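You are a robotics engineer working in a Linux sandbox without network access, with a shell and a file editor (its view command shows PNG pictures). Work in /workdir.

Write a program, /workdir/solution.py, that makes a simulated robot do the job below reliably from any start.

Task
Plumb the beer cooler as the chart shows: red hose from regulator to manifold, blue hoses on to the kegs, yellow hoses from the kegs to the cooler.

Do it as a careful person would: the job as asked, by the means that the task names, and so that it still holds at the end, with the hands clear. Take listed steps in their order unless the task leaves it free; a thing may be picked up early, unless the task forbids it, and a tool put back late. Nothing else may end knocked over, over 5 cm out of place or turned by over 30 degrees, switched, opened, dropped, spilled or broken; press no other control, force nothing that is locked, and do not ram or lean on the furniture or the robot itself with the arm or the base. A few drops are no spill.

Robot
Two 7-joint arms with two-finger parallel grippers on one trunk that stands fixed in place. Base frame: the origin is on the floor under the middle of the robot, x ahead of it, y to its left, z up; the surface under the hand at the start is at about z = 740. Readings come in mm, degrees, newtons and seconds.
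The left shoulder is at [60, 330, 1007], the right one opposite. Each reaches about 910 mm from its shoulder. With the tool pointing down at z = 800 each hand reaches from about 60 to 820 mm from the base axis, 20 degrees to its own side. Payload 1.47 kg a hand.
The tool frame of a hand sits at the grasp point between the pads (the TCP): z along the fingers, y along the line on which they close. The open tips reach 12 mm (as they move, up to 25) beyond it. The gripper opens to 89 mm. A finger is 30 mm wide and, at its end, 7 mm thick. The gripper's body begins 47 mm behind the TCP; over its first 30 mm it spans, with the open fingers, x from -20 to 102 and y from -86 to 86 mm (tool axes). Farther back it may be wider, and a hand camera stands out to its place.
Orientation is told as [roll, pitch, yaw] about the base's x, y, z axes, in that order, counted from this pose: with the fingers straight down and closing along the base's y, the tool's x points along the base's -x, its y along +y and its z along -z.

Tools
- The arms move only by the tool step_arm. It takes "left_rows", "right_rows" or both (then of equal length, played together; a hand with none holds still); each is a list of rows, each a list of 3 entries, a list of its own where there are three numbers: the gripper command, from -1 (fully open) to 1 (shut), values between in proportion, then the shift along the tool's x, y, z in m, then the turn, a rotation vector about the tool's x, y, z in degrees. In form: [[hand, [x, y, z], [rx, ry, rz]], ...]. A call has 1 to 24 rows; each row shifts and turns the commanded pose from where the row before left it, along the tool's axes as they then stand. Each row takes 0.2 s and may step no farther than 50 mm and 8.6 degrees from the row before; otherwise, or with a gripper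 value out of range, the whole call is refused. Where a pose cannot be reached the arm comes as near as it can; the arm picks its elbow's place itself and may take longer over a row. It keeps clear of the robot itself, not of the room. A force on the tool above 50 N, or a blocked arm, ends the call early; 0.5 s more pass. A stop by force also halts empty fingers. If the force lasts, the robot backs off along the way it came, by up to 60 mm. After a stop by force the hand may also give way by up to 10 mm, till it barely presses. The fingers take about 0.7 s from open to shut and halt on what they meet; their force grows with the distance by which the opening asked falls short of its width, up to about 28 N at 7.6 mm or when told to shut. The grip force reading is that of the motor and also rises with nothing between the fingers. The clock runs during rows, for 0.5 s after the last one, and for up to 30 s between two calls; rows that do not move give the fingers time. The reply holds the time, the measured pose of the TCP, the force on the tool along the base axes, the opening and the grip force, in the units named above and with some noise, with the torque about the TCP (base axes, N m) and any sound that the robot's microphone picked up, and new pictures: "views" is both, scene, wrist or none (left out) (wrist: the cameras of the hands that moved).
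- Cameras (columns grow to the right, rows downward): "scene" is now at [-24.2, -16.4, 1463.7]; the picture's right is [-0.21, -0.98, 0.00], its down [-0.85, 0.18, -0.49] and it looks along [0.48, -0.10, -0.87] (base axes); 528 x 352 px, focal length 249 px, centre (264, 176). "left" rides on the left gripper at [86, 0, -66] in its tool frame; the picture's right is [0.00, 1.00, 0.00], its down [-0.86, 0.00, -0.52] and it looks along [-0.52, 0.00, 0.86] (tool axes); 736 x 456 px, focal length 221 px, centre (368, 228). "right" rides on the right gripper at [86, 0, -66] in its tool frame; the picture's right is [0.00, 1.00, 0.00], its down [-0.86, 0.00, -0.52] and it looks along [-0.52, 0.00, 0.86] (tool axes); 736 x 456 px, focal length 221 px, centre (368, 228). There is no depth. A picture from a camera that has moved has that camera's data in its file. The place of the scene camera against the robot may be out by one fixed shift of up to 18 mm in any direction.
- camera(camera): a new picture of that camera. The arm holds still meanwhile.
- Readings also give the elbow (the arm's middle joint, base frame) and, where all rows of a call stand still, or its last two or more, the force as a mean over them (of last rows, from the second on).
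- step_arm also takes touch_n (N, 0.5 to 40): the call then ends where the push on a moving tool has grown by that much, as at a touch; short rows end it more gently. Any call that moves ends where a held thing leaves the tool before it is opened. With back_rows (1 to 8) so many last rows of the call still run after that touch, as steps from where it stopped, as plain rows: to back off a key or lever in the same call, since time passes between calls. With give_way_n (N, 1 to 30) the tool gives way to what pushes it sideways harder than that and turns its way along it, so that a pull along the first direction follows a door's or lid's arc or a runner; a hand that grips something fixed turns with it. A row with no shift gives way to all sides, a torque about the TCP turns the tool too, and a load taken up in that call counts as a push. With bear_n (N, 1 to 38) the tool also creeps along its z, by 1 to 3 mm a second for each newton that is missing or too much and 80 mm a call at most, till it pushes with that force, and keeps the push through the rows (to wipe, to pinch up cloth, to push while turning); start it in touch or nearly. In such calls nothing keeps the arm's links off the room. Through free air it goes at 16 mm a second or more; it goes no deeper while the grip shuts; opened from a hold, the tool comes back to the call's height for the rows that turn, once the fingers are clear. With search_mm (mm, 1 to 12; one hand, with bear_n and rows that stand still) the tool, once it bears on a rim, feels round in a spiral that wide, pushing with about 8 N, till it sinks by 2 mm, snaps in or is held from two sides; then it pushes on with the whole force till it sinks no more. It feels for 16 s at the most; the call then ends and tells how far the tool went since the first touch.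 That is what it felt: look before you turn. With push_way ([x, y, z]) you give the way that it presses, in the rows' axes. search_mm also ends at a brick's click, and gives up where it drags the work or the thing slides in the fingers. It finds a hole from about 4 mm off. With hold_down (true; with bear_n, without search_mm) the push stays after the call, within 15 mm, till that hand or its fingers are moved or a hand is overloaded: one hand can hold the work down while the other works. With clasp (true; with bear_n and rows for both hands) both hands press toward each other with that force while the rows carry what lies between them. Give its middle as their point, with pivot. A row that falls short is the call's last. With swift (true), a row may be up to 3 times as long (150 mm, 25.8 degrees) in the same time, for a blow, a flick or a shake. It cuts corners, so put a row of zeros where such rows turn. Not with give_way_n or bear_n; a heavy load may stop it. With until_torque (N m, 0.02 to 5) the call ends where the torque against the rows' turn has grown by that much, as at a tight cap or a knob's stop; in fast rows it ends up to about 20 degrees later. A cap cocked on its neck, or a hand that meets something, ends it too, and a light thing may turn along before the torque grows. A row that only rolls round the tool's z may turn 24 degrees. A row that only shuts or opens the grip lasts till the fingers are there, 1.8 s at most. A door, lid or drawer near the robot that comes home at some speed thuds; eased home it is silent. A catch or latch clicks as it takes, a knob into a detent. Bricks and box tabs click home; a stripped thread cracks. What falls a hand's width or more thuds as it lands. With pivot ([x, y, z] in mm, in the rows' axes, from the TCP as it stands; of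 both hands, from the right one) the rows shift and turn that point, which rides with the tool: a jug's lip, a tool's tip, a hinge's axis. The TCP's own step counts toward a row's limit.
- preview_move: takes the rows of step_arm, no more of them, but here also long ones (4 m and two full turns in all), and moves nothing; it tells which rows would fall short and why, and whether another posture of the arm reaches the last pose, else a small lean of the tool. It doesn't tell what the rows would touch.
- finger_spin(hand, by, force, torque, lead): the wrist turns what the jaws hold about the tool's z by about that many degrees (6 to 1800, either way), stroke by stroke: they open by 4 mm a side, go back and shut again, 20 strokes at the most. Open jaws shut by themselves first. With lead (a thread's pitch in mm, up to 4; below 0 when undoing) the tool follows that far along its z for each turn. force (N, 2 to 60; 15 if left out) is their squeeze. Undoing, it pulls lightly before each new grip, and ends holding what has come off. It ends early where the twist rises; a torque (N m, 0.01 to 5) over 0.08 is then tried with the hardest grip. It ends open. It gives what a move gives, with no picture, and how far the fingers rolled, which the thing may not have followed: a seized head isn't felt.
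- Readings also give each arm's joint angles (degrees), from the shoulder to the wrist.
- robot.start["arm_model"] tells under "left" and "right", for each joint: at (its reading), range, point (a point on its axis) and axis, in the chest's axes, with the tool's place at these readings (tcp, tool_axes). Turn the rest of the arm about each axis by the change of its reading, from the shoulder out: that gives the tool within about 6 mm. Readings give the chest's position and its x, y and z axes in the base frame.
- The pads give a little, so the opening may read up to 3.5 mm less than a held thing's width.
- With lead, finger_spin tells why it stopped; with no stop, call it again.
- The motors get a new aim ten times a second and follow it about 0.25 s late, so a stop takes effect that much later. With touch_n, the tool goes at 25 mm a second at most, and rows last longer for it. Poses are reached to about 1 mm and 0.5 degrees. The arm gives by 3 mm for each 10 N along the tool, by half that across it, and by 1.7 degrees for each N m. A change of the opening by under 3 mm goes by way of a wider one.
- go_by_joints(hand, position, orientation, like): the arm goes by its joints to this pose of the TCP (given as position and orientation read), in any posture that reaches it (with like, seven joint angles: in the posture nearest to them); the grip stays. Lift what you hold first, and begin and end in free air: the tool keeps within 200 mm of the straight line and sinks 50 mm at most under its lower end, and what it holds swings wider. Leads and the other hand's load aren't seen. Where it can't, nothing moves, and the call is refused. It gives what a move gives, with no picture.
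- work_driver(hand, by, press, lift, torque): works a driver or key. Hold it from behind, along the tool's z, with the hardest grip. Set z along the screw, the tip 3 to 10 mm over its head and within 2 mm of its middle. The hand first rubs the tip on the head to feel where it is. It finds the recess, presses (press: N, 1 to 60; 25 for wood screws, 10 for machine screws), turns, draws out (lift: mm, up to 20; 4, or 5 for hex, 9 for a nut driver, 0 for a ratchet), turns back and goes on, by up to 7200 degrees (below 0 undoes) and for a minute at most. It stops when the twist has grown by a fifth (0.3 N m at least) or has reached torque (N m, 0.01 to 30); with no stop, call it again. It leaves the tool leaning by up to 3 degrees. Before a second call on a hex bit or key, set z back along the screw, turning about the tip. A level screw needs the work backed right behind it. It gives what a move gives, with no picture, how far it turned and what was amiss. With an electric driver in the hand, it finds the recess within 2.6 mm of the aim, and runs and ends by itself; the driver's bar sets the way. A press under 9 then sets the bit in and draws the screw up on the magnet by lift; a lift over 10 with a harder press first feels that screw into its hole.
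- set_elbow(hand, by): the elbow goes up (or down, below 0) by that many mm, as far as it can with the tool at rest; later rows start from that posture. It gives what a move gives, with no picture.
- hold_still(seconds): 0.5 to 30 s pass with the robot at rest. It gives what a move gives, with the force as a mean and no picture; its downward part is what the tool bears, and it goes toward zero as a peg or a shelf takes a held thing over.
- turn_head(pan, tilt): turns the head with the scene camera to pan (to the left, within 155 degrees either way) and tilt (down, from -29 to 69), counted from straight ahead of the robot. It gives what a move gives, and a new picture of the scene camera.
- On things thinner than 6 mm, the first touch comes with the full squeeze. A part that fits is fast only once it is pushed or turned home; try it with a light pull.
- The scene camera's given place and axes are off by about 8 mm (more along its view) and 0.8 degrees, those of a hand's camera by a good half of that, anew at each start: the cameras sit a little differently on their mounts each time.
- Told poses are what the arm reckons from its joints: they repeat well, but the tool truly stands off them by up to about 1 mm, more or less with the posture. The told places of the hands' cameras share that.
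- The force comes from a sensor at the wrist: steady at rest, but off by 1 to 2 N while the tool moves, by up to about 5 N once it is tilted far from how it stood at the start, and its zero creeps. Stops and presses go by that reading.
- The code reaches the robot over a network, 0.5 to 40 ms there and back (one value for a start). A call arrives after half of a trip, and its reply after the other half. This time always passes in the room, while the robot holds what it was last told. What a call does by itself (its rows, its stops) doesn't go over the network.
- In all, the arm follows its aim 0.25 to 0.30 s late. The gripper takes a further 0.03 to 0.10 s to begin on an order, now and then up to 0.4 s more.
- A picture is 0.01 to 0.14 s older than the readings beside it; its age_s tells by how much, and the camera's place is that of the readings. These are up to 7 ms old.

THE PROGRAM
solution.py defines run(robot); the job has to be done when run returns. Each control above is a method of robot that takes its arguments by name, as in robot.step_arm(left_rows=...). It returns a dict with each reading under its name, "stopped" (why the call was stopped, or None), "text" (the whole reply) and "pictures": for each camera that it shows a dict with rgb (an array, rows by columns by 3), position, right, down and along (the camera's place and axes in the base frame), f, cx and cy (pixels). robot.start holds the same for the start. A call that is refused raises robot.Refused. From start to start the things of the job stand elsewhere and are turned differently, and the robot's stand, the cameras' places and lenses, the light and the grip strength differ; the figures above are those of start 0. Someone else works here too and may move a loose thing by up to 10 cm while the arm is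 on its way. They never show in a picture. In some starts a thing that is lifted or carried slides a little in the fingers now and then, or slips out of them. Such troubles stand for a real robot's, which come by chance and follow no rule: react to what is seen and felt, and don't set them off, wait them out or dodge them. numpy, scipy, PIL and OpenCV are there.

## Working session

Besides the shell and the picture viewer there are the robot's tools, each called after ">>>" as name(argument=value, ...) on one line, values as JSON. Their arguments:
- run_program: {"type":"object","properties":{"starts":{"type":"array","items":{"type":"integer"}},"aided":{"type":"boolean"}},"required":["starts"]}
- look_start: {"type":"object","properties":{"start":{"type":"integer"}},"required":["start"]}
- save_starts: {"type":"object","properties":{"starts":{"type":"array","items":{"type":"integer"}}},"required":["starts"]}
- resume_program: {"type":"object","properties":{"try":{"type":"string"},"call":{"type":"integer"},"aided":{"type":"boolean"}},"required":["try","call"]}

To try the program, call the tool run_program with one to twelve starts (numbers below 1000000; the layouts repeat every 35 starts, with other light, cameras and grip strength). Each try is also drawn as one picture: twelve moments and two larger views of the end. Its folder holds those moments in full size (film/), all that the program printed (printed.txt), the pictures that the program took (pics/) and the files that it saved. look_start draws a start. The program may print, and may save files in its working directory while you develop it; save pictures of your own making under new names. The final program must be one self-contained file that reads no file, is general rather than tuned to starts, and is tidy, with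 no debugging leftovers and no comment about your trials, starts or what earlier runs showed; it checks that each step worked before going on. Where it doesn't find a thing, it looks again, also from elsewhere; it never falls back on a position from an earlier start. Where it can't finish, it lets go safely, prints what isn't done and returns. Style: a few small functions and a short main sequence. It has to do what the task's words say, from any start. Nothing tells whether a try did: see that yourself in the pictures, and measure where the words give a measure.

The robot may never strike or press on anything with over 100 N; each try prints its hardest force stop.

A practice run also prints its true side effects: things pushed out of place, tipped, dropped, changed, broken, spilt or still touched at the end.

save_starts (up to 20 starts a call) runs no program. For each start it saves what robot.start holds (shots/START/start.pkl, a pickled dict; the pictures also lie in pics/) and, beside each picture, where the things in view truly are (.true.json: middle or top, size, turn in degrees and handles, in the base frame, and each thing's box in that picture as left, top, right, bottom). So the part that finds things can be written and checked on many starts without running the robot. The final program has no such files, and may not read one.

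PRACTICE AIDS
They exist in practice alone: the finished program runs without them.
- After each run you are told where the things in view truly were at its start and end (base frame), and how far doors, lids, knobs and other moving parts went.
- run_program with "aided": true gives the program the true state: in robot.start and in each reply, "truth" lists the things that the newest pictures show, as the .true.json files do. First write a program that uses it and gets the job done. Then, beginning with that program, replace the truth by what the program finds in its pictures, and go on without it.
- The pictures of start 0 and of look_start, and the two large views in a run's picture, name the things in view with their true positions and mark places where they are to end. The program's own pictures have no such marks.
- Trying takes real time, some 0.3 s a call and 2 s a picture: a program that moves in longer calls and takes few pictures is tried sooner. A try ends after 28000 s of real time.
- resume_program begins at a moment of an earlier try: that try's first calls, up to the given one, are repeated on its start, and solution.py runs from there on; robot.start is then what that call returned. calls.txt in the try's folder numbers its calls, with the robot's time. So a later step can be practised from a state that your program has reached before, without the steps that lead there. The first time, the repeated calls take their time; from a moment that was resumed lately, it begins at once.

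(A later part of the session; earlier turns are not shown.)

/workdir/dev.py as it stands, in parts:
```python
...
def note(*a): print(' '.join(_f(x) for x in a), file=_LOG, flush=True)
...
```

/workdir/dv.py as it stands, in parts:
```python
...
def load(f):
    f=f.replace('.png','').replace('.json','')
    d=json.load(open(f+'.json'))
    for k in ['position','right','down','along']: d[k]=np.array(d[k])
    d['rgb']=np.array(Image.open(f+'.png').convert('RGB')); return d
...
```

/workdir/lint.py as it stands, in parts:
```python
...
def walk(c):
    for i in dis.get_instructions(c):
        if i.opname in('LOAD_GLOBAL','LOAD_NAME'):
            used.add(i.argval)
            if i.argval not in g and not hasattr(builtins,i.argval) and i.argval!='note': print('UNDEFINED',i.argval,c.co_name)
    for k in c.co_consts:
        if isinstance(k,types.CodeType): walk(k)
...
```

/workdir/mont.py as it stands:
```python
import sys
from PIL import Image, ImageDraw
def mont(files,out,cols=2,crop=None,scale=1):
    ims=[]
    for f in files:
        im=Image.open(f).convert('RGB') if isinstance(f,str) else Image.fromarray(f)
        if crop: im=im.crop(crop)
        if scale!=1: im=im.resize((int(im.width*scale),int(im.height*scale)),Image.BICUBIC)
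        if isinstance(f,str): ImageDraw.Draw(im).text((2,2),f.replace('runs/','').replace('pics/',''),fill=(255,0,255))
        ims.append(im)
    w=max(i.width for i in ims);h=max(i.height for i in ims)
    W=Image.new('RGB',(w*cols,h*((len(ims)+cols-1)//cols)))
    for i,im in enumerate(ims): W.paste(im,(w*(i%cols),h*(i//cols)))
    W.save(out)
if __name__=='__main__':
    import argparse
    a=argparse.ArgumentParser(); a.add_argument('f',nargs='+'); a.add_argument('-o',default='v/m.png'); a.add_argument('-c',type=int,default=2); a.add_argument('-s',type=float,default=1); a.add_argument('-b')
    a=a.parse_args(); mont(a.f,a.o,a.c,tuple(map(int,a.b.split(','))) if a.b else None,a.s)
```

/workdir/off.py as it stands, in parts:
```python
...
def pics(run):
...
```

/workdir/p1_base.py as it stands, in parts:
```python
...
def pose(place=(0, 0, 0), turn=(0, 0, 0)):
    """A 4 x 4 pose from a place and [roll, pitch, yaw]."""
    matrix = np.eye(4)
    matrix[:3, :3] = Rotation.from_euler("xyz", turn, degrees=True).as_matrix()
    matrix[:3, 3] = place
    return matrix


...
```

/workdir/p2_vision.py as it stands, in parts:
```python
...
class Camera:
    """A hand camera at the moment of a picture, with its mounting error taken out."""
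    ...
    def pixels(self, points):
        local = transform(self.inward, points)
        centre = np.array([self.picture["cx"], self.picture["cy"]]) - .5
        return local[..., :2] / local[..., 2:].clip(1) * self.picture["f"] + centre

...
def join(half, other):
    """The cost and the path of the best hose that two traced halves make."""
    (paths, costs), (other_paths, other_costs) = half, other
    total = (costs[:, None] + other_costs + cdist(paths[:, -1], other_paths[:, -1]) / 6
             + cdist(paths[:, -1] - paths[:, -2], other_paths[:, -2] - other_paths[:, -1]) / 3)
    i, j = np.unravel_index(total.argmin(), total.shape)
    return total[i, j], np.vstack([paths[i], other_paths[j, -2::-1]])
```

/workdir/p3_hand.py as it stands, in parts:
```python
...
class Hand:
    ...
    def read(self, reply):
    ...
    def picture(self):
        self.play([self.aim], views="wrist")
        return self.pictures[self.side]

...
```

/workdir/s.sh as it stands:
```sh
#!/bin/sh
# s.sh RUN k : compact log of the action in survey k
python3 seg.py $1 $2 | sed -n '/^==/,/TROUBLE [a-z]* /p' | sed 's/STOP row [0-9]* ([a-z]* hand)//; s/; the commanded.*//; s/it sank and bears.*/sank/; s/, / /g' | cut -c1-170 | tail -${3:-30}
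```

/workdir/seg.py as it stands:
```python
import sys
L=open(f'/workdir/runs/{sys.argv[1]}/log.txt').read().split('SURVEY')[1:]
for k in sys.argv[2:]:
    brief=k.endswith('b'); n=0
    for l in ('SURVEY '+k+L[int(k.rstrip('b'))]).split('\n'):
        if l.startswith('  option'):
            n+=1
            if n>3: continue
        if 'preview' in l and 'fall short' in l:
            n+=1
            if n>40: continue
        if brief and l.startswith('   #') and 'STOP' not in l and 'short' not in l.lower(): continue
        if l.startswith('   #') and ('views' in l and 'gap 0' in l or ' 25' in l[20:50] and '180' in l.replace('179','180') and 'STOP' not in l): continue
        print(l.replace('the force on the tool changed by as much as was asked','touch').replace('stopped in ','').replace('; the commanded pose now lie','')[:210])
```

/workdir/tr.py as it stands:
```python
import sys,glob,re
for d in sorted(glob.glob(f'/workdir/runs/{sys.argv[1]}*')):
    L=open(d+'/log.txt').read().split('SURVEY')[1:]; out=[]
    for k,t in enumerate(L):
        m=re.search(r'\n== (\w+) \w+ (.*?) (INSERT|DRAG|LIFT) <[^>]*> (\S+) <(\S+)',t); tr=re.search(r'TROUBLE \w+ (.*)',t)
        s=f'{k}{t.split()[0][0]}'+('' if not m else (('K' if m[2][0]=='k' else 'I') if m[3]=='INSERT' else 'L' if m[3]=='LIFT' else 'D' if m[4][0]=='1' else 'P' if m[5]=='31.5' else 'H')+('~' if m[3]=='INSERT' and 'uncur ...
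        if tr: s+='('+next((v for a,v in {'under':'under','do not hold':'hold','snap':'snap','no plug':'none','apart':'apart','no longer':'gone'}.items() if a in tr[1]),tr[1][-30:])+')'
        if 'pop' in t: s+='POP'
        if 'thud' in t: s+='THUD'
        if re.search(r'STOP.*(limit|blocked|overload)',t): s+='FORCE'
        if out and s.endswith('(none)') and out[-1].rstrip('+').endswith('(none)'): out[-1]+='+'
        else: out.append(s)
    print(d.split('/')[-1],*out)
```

```bash
cd /workdir; python3 tr.py 022; python3 - <<'E'
from off import *
P=pics('022_start77'); ns=sorted(P)[-4:-2]; mont([P[n]['file'] for n in ns],'v/m.png',2)
E
grep holds runs/022_start77/log.txt | tail -4
```

```text
022_start102 0rH 1rI 2rH 3rI 4r 5bK 6bI 7bK 8bI 9b 10yH 11y(none)+ 13yH 14yH 15yK 16yH(hold) 17yD 18yI 19yK(under) 20yK 21yI 22y 23r 24b 25y
022_start103 0rH 1rI 2rH(under) 3rH 4rI 5r 6bK 7bI 8bH 9bK 10bI 11b 12yH 13yK 14yI 15yK 16yI 17y 18r 19b 20y
022_start117 0rH 1rI 2rI 3r 4bK 5bI 6bK 7bI 8b 9yH 10yK 11yH 12y(none) 13yH 14yKPOP 15y(none) 16yH 17yH 18yK 19yH 20yH 21yH 22yI 23y(none)+ 25yKPOP 26yH 27yH 28yI 29y 30r 31b 32y
022_start70 0rH 1rH(under) 2rH(under) 3rH(under) 4rH(under) 5rH 6rI 7rI(under) 8rH 9rI 10r 11bH 12bI 13bK 14bK 15bI 16b 17yK 18yH 19yD 20yI 21yK 22yI 23y 24r 25b 26y
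022_start74 0rI 1rH 2rH 3rI 4r 5bI 6bK 7bK(under) 8bK 9bI 10b 11y(none) 12yH 13yH 14yK(under) 15yK 16yI 17yK 18yH 19yH 20yH 21yH 22yI 23y 24r 25b 26y
022_start77 0rH 1rH 2rI(under) 3rI(under) 4rI 5rH 6rI 7r 8bH 9bK 10bI 11bK 12bI 13b 14yH 15yD(under) 16yK(under) 17yH(hold) 18yK 19yD 20yI 21yK 22yI 23y 24r 25b 26y
022_start78 0rI 1rI 2r 3bK 4bH 5bI 6bK(under) 7bK 8bI 9b 10yH 11yK 12yI(hold) 13yH 14yI 15yH 16yK 17yI 18y 19r 20b 21y
022_start79 0rI 1rI 2r 3bK 4bI 5bK 6bI 7b 8yK 9yI 10yK 11yI 12y 13r 14b 15y
022_start85 0rI 1rI 2r 3bK 4bH 5bI 6bK 7bI 8b 9yK 10yH 11yI 12yH 13yH 14yH 15yK 16yD 17yD 18yI 19y 20r 21b 22y
022_start87 0rI 1rI 2r 3bK 4bI 5bH 6bI 7bK 8b 9yH 10yK 11yH 12yI 13yK 14yI 15y 16r 17b 18y
022_start88 0rI 1rH 2rI 3r 4bK 5bI 6bK 7bI 8b 9yH 10yH 11yK 12yH 13yI 14yK 15yI 16y 17r 18b 19y
022_start95 0rH 1rI 2rI 3r 4bK 5bH 6bI 7bH 8bK 9bI 10b 11yH 12yH 13yH 14yK 15yI(hold) 16yI(under) 17yH 18yI 19yK 20yI 21y 22r 23b 24y
 holds keg 1 BIERE <2.4 -1.0 -0.1|-0.0 -1.1 3.7> [0.17]
 holds cooler 1 <3.1 -2.6 0.2|-0.0 0.8 0.2> [0.12]
 holds keg 2 BIERE <2.3 -2.3 -0.0|0.0 -2.1 1.4> [0.08]
 holds cooler 2 <2.4 -2.9 0.5|0.0 0.4 -0.8> [0.14]
```

View /workdir/v/m.png

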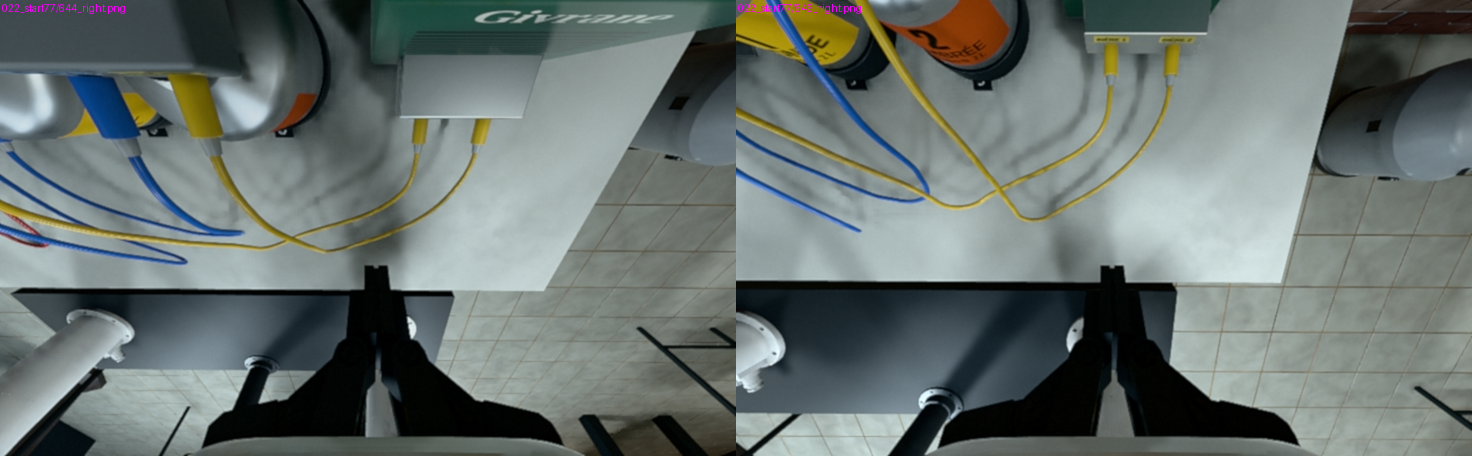

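```bash
cd /workdir && python3 - <<'E'
import re,glob,numpy as np,collections
np.set_printoptions(precision=2,suppress=True,linewidth=160)
H=[];I=[];D=[];S=collections.Counter();W=collections.Counter();C=[]
for d in sorted(glob.glob('runs/02[0-2]*')):
    t=open(d+'/log.txt').read()
    H+=[(float(m[1]),float(m[2])) for m in re.finditer(r'holds .*?<(\S+) .*\[(\S+)\]',t)]
    I+=[[float(x) for x in m.groups()] for m in re.finditer(r'in hand \[(\S+)\] <(\S+) (\S+) (\S+)\|(\S+) (\S+) (\S+)>',t)]
    D+=[float(m[1]) for m in re.finditer(r'depth \[(\S+),',t)]
    C+=[(float(m[1]),np.hypot(float(m[2]),float(m[3]))) for m in re.finditer(r'close \[\S+\] \[(\S+)\] moved <(\S+) (\S+)',t)]
    for m in re.finditer(r'STOP (.*)',t): S[re.sub(r'[-\d.]+|left|right','',m[1])[:60]]+=1
    for m in re.finditer(r'wiggle (\[.*?\])',t): W[m[1]]+=1
q=[0,.01,.5,.99,1]
print('holds',len(H),np.quantile(H,q,axis=0).T); print('inhand',len(I),np.quantile(I,q,axis=0).T); print('depth',np.quantile(D,q)); print('close',np.quantile(C,q,axis=0).T); print(W)
for k,v in S.items(): print(v,k)
E
grep -l "leaves\|left the\|slip" runs/*/log.txt | head; python3 story3.py 022_117:9-16,18-20,22,23,26-28
```

```text
holds 1325 [[-2.5  -1.28  0.6   2.7   3.2 ]
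 [ 0.03  0.04  0.08  0.19  0.2 ]]
inhand 303 [[ 0.11  0.12  0.23  0.66  0.86]
 [-3.2  -2.4  -0.4   2.99  3.9 ]
 [-0.7  -0.6   0.1   1.    1.1 ]
 [-1.3  -0.9   0.    1.3   1.5 ]
 [ 0.    0.    0.    0.    0.  ]
 [-5.6  -4.9  -2.    2.1   3.8 ]
 [-0.3  -0.3   0.    0.5   0.6 ]]
depth [-2.76 -2.44  0.51  4.58  5.56]
close [[0.03 0.04 0.06 0.28 0.95]
 [0.1  0.1  0.92 4.68 6.82]]
Counter({'[0 -5 0]': 1})
302 stopped in row  ( hand): it sank and bears again, or is held
127 stopped in row  ( hand): the force on the tool changed by as
1 stopped in row  ( hand): the force on the tool passed its li
2 stopped in row  ( hand): the held thing  the tool; the comma
runs/005_start0/log.txt
runs/011_start0/log.txt
runs/018_start45/log.txt
runs/018_start49/log.txt
runs/021_start75/log.txt
runs/022_start78/log.txt
```

View /workdir/v/m.png

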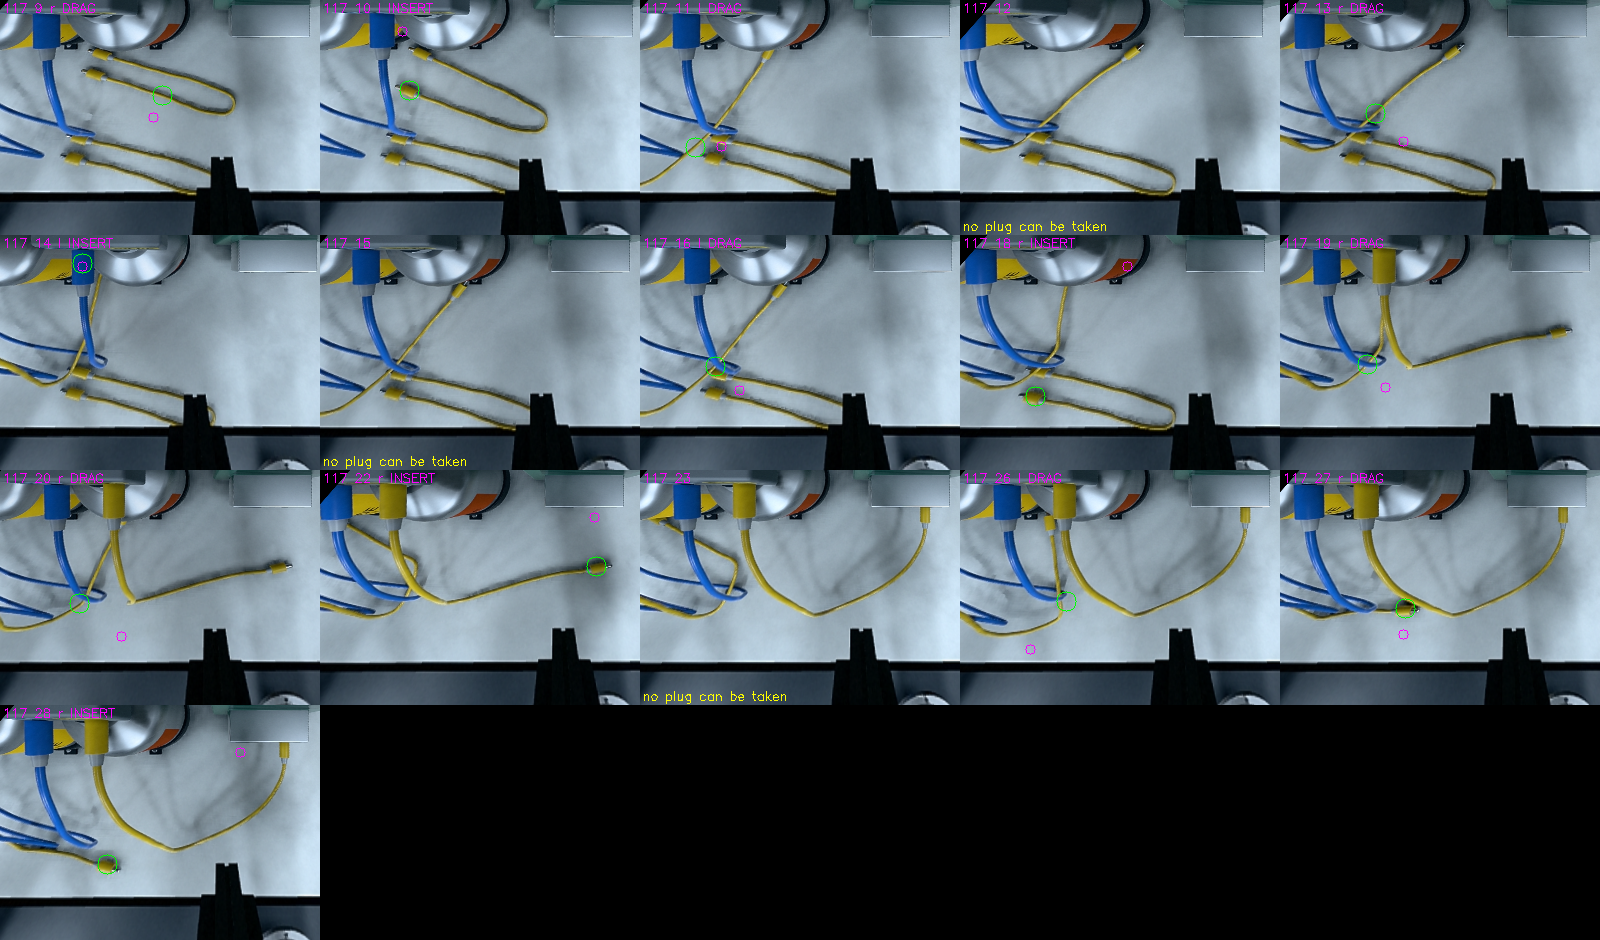

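```bash
cd /workdir && cat > t_chart.py <<'E'
from off import *
ims={}
for d in sorted(glob.glob('runs/0*/cal.pkl')):
    n=int(re.search(r'start(\d+)',d)[1])
    try: (shots,_),(frame,mounts)=pickle.load(open(d,'rb'))
    except Exception as e: continue
    cams=[Camera(p,frame,mounts[h]) for h,p in shots]
    def rect(x,y0,y1,z0,z1,s):
        g=np.mgrid[z1:z0:-1/s,y1:y0:-1/s]; pts=np.stack([0*g[0]+x,g[1],g[0]],-1)
        def sc(c):
            px=c.pixels(pts[::8,::8]); ok=((px>0)&(px<(736,300))).all(-1).mean()
            return ok**4*abs(np.linalg.det([px[0,-1]-px[0,0],px[-1,0]-px[0,0]]))**.2
        c=max(cams,key=sc); return cv2.remap(c.picture['rgb'],c.pixels(pts).astype(np.float32),None,cv2.INTER_CUBIC)
    parts=[rect(245,-240,130,195,480,220/370),rect(0,120,270,55,76,220/150),rect(0,-435,-315,55,76,220/120),np.hstack([rect(28,-46,46,195,214,110/92),rect(28,-216,-124,195,214,110/92)])]
    im=np.vstack([cv2.resize(p,(220,p.shape[0])) for p in parts]).copy(); cv2.putText(im,str(n%35),(2,14),0,.5,(255,0,255),1); ims[n%35]=im
print(sorted(ims)); mont([ims[k] for k in sorted(ims)],'v/m.png',7)
E
python3 t_chart.py; ./s.sh 022_start78 12 8;  grep -n "held thing" runs/022_start78/log.txt runs/021_start75/log.txt | cut -c1-200
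```

```text
[0, 1, 2, 3, 4, 5, 6, 7, 8, 9, 10, 11, 12, 13, 14, 15, 16, 17, 18, 19, 21, 24, 25, 27, 28, 29, 32, 33, 34]
   #325 t870 R 20 <-69.2 -341.4 103.6|-0.1 -9.0 -0.1> F [0.5 0.2 0.3] gap 15.1 J [-79 99 -130]
   #326 t871 R 1 views <-69.4 -341.4 105.0|-0.1 -9.1 -0.1> F [0.4 0.2 0.3] gap 15.1 J [-79 99 -130]
in hand [0.52] <2.7 0.4 0.7|0.0 -0.8 -0.3>
   #327 t873 R 1 touch_n <-46.8 -341.0 67.7|-0.2 -9.9 0.4> F [0.2 0.1 0.6] gap 15.1 J [-77 94 -131]
   #328 t878 R 4 bear_n search_mm <-37.5 -342.0 73.6|-0.1 -10.2 0.5> F [0.4 0.6 1.4] gap 0.0 J [-76 94 -132] : the held thing left the tool
   #329 t880 R 1 <-37.8 -342.1 73.3|-0.1 -10.2 0.4> F [0.3 0.0 0.7] gap 28.1 J [-76 94 -132]
   #330 t888 R 19 touch_n <-43.4 -340.6 254.2|-0.2 -10.2 0.5> F [0.2 0.0 0.5] gap 28.1 J [-73 114 -135]
!! TROUBLE yellow the fingers do not hold it
runs/022_start78/log.txt:468:   #328 t878 R 4 bear_n search_mm <-37.5 -342.0 73.6|-0.1 -10.2 0.5> F [0.4, 0.6, 1.4] gap 0.0 J [-76, 94, -132] STOP stopped in row 4 (right hand): the held thing left th
runs/021_start75/log.txt:675:   #469 t1185 L 23 touch_n <-216.8 363.7 89.2|0.0 0.2 -110.6> F [0.5, 0.2, 0.5] gap 21.1 J [-136, 114, 91] STOP stopped in row 9 (left hand): the held thing left the tool;
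```

View /workdir/v/m.png

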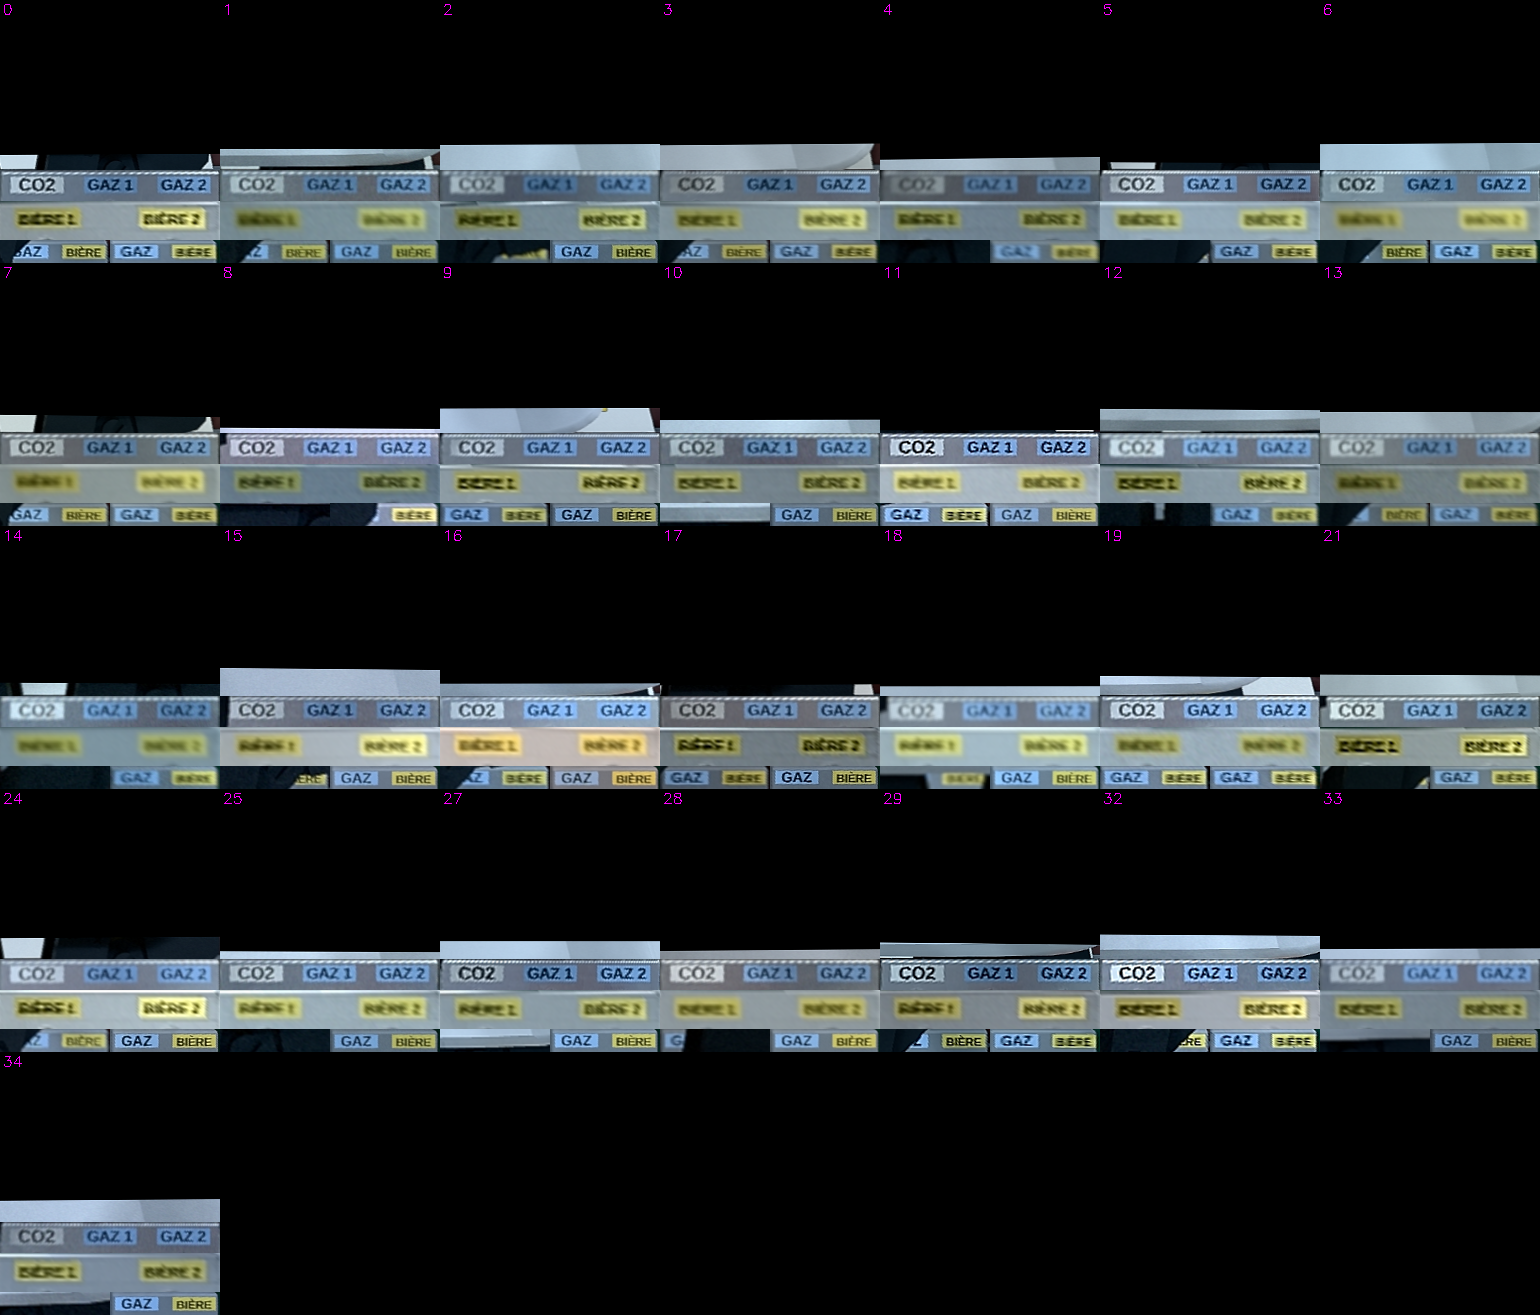

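```bash
cd /workdir && python3 - <<'E'
from off import *
ims=[]
for n in range(35):
    s=pickle.load(open(f'shots/{n}/start.pkl','rb')); T=[t for f in glob.glob(f'shots/{n}/pics/*.true.json') for t in (lambda j:j if isinstance(j,list) else j.get('things',j))(json.load(open(f)))]
    if n==0: print({t['name'] for t in T})
    r=[t for t in T if 'regul' in t['name']]
    if not r: print(n,'no reg'); continue
    c=r[0].get('centre') or r[0].get('top')
    if n==0: c0=np.array(c)-(500,0,740)
    o=np.array(c)-c0; cam=Camera(s['pictures']['scene'])
    g=np.mgrid[490:185:-1/.6,140:-250:-1/.6]; pts=np.stack([0*g[0]+245,g[1],g[0]],-1)+o
    im=cv2.remap(cam.picture['rgb'],cam.pixels(pts).astype(np.float32),None,cv2.INTER_CUBIC); cv2.putText(im,str(n),(2,14),0,.5,(255,0,255),1); ims.append(im)
mont(ims,'v/m.png',7)
E
```

```text
{'red hose plug', 'red hose', 'yellow hose', 'blue hose plug', 'yellow hose plug', 'blue hose'}
0 no reg
1 no reg
2 no reg
3 no reg
4 no reg
5 no reg
6 no reg
7 no reg
8 no reg
9 no reg
10 no reg
11 no reg
12 no reg
13 no reg
14 no reg
15 no reg
16 no reg
17 no reg
18 no reg
19 no reg
20 no reg
21 no reg
22 no reg
23 no reg
24 no reg
25 no reg
26 no reg
27 no reg
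28 no reg
29 no reg
30 no reg
31 no reg
32 no reg
33 no reg
34 no regTraceback (most recent call last):
  File "<stdin>", line 13, in <module>
  File "/workdir/mont.py", line 11, in mont
    w=max(i.width for i in ims);h=max(i.height for i in ims)
ValueError: max() iterable argument is empty
```

View /workdir/v/m.png

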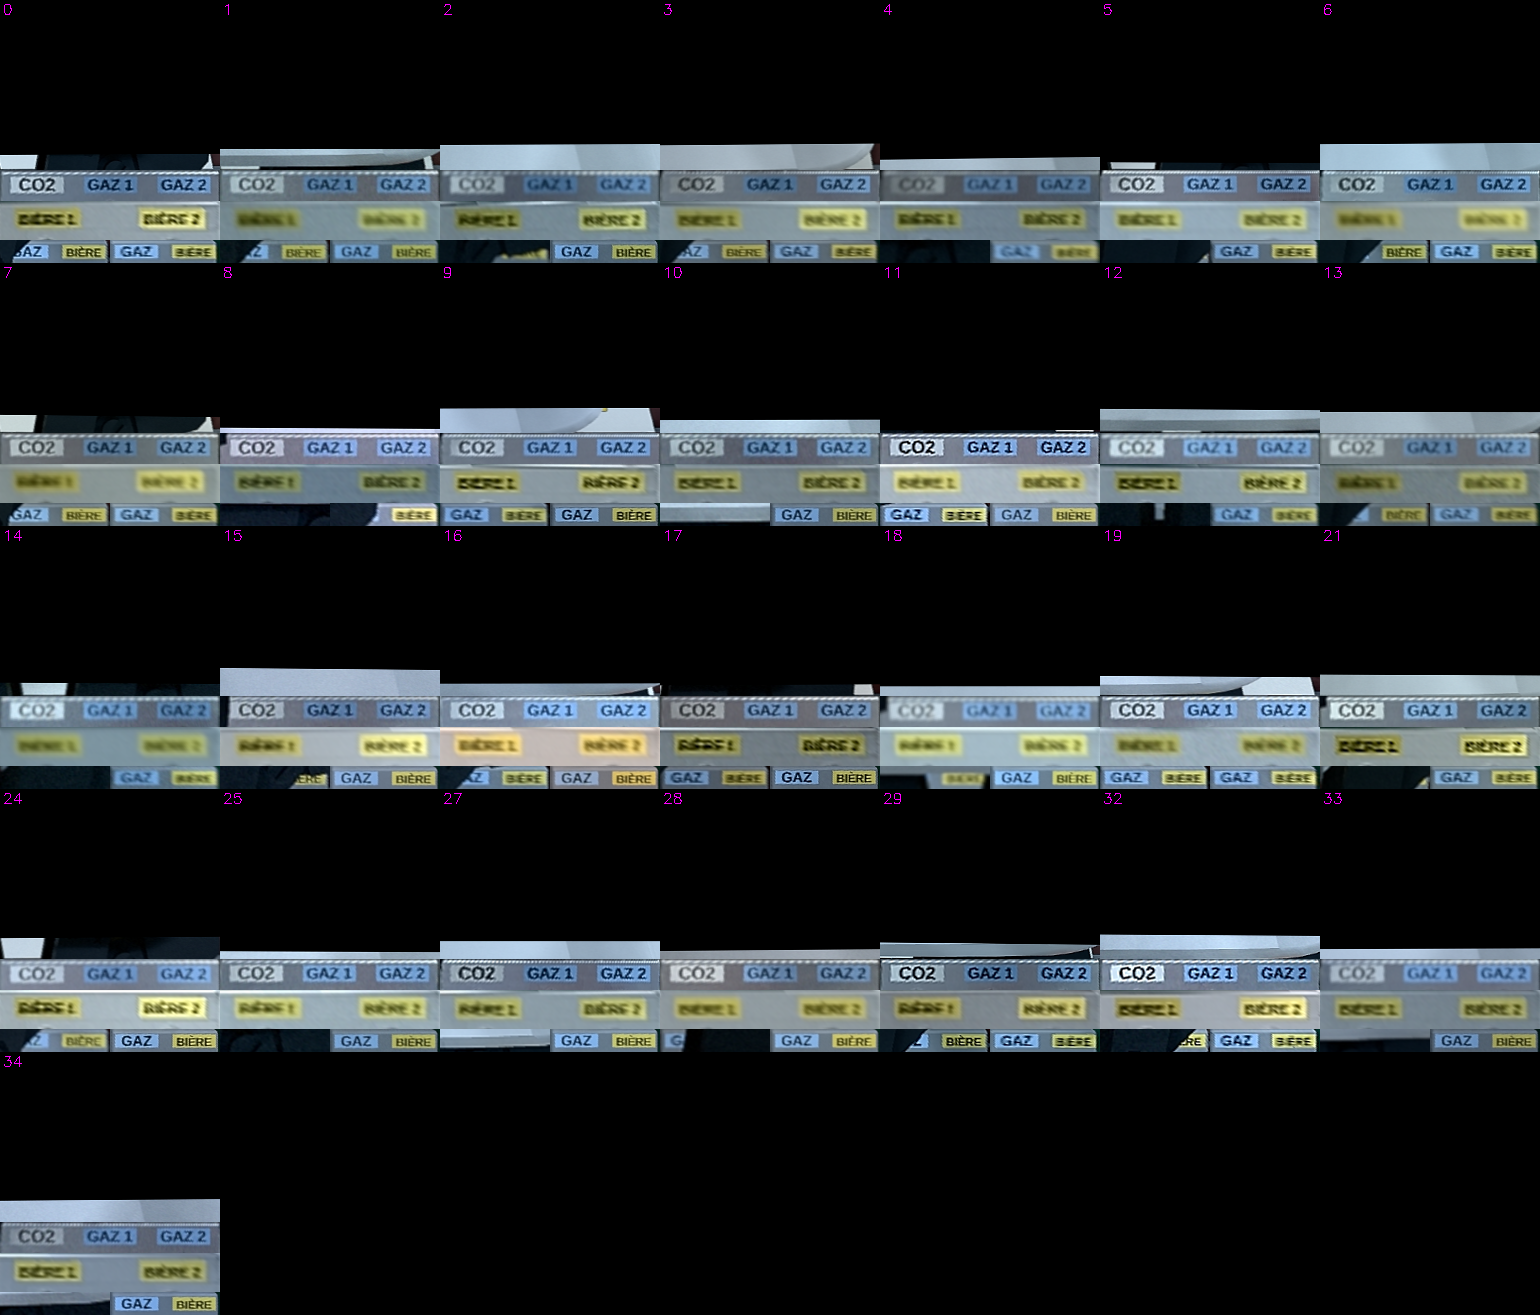

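```bash
cd /workdir && python3 - <<'E' && echo ok
from off import *
F={}
for d in sorted(glob.glob('runs/02*/cal.pkl')): F[int(re.search(r'start(\d+)',d)[1])%35]=pickle.load(open(d,'rb'))[1][0]
ims=[]
for n in range(35):
    s=pickle.load(open(f'shots/{n}/start.pkl','rb')); cam=Camera(s['pictures']['scene'],F.get(n,pose((-550,0,-740))))
    g=np.mgrid[490:185:-1/.56,140:-250:-1/.56]; pts=np.stack([0*g[0]+245,g[1],g[0]],-1)
    im=cv2.remap(cam.picture['rgb'],cam.pixels(pts).astype(np.float32),None,cv2.INTER_CUBIC); cv2.putText(im,str(n),(2,14),0,.5,(255,0,255),1); ims.append(im)
mont(ims,'v/chart.png',7)
E
```

```text
ok
```

View /workdir/v/chart.png

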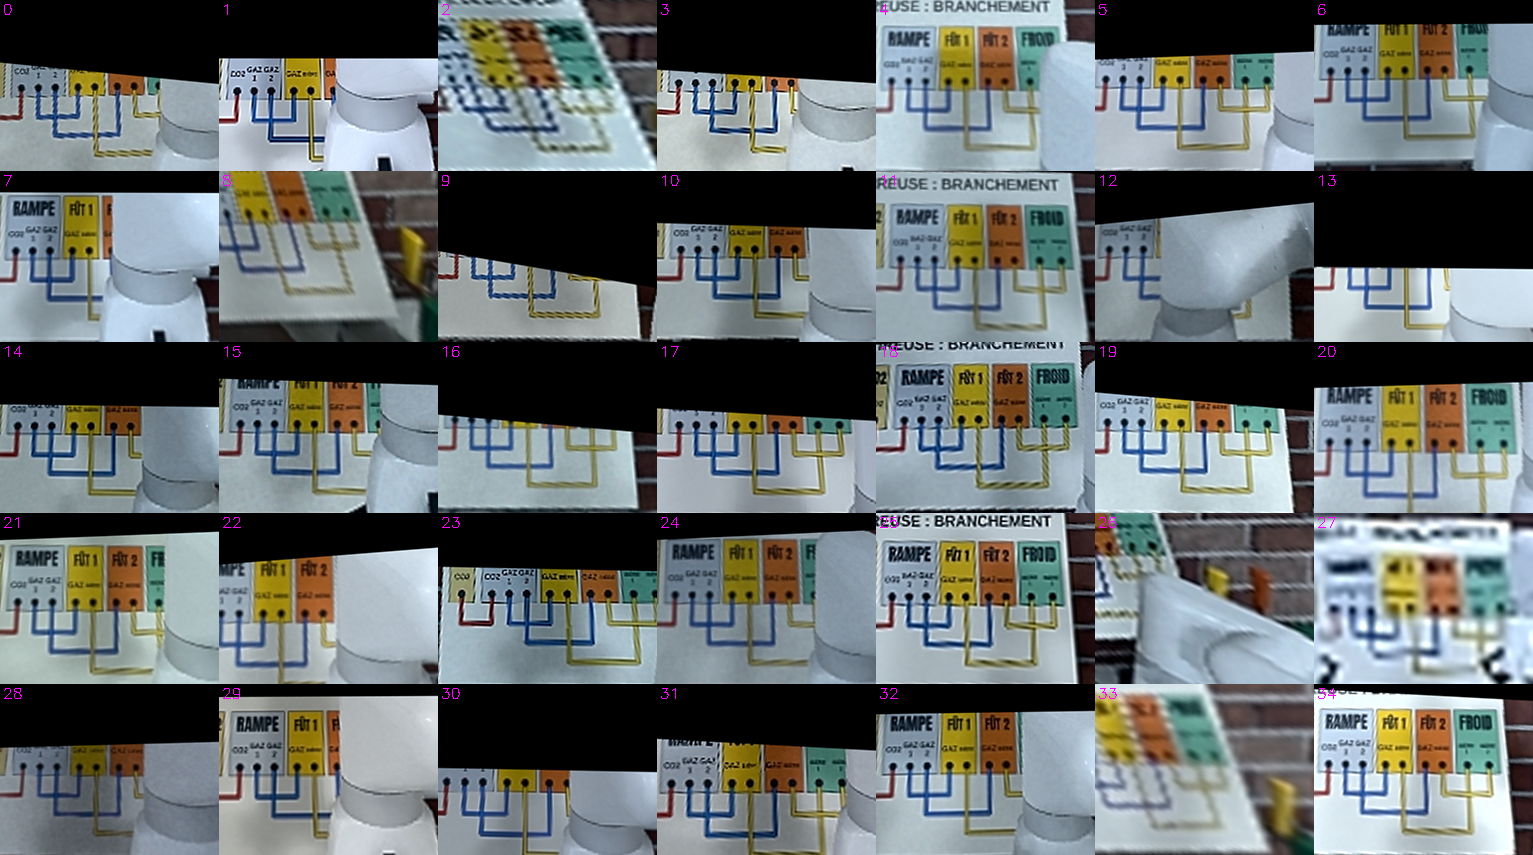

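```bash
cd /workdir && cat lint.py; grep -l REFUSED runs/02*/log.txt | wc -l; grep -h REFUSED runs/02*/log.txt | cut -c1-150 | head -3; sed -n '328,329p' runs/022_start78/calls.txt | cut -c1-300; python3 - <<'E'
import ast
src=''.join(open(f).read() for f in ('p1_base.py','p2_vision.py','p3_hand.py','p4_act.py'))
for n in ast.walk(ast.parse(src)):
    if isinstance(n,ast.FunctionDef) and n.end_lineno-n.lineno>17: print(n.name,n.end_lineno-n.lineno+1,end='; ')
print()
for l in src.split('\n'):
    if len(l)>114 and 'note(' not in l: print(len(l),l.strip()[:70])
E
```

```text
import dis,builtins,types,re
src=''.join(open(f'/workdir/{f}.py').read() for f in ('p1_base','p2_vision','p3_hand','p4_act'))
code=compile(src,'s','exec'); g={}; exec(code,g); used=set(); attrs=set(); stored=set()
def walk(c):
    for i in dis.get_instructions(c):
        if i.opname in('LOAD_GLOBAL','LOAD_NAME'):
            used.add(i.argval)
            if i.argval not in g and not hasattr(builtins,i.argval) and i.argval!='note': print('UNDEFINED',i.argval,c.co_name)
    for k in c.co_consts:
        if isinstance(k,types.CodeType): walk(k)
walk(code)
u=[n for n in g if n not in used and not n.startswith('__') and n!='run']
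if u: print('unused',u)
0
328 878.3 s step_arm
329 879.5 s step_arm
fit_rig 30; hose_cloud 23; draw_plugs 20; trace 19; way_aside 20; insert 22; connect 21; 
116 tint = cv2.morphologyEx(hue / (np.max([r, g, b], 0) + .25).clip(.8) - 
118 found.append(np.column_stack([points[best], radius[best].clip(HOSE_RAD
116 now, *nudged = np.hstack([errors * np.sqrt(weights[0]), trials / sprea
118 return any((own[:, 3:] + other[:, 3] - cdist(own[:, :3], other[:, :3])
119 points, places = np.vstack([cloud, np.dstack([table, np.sort(radii, 0)
```

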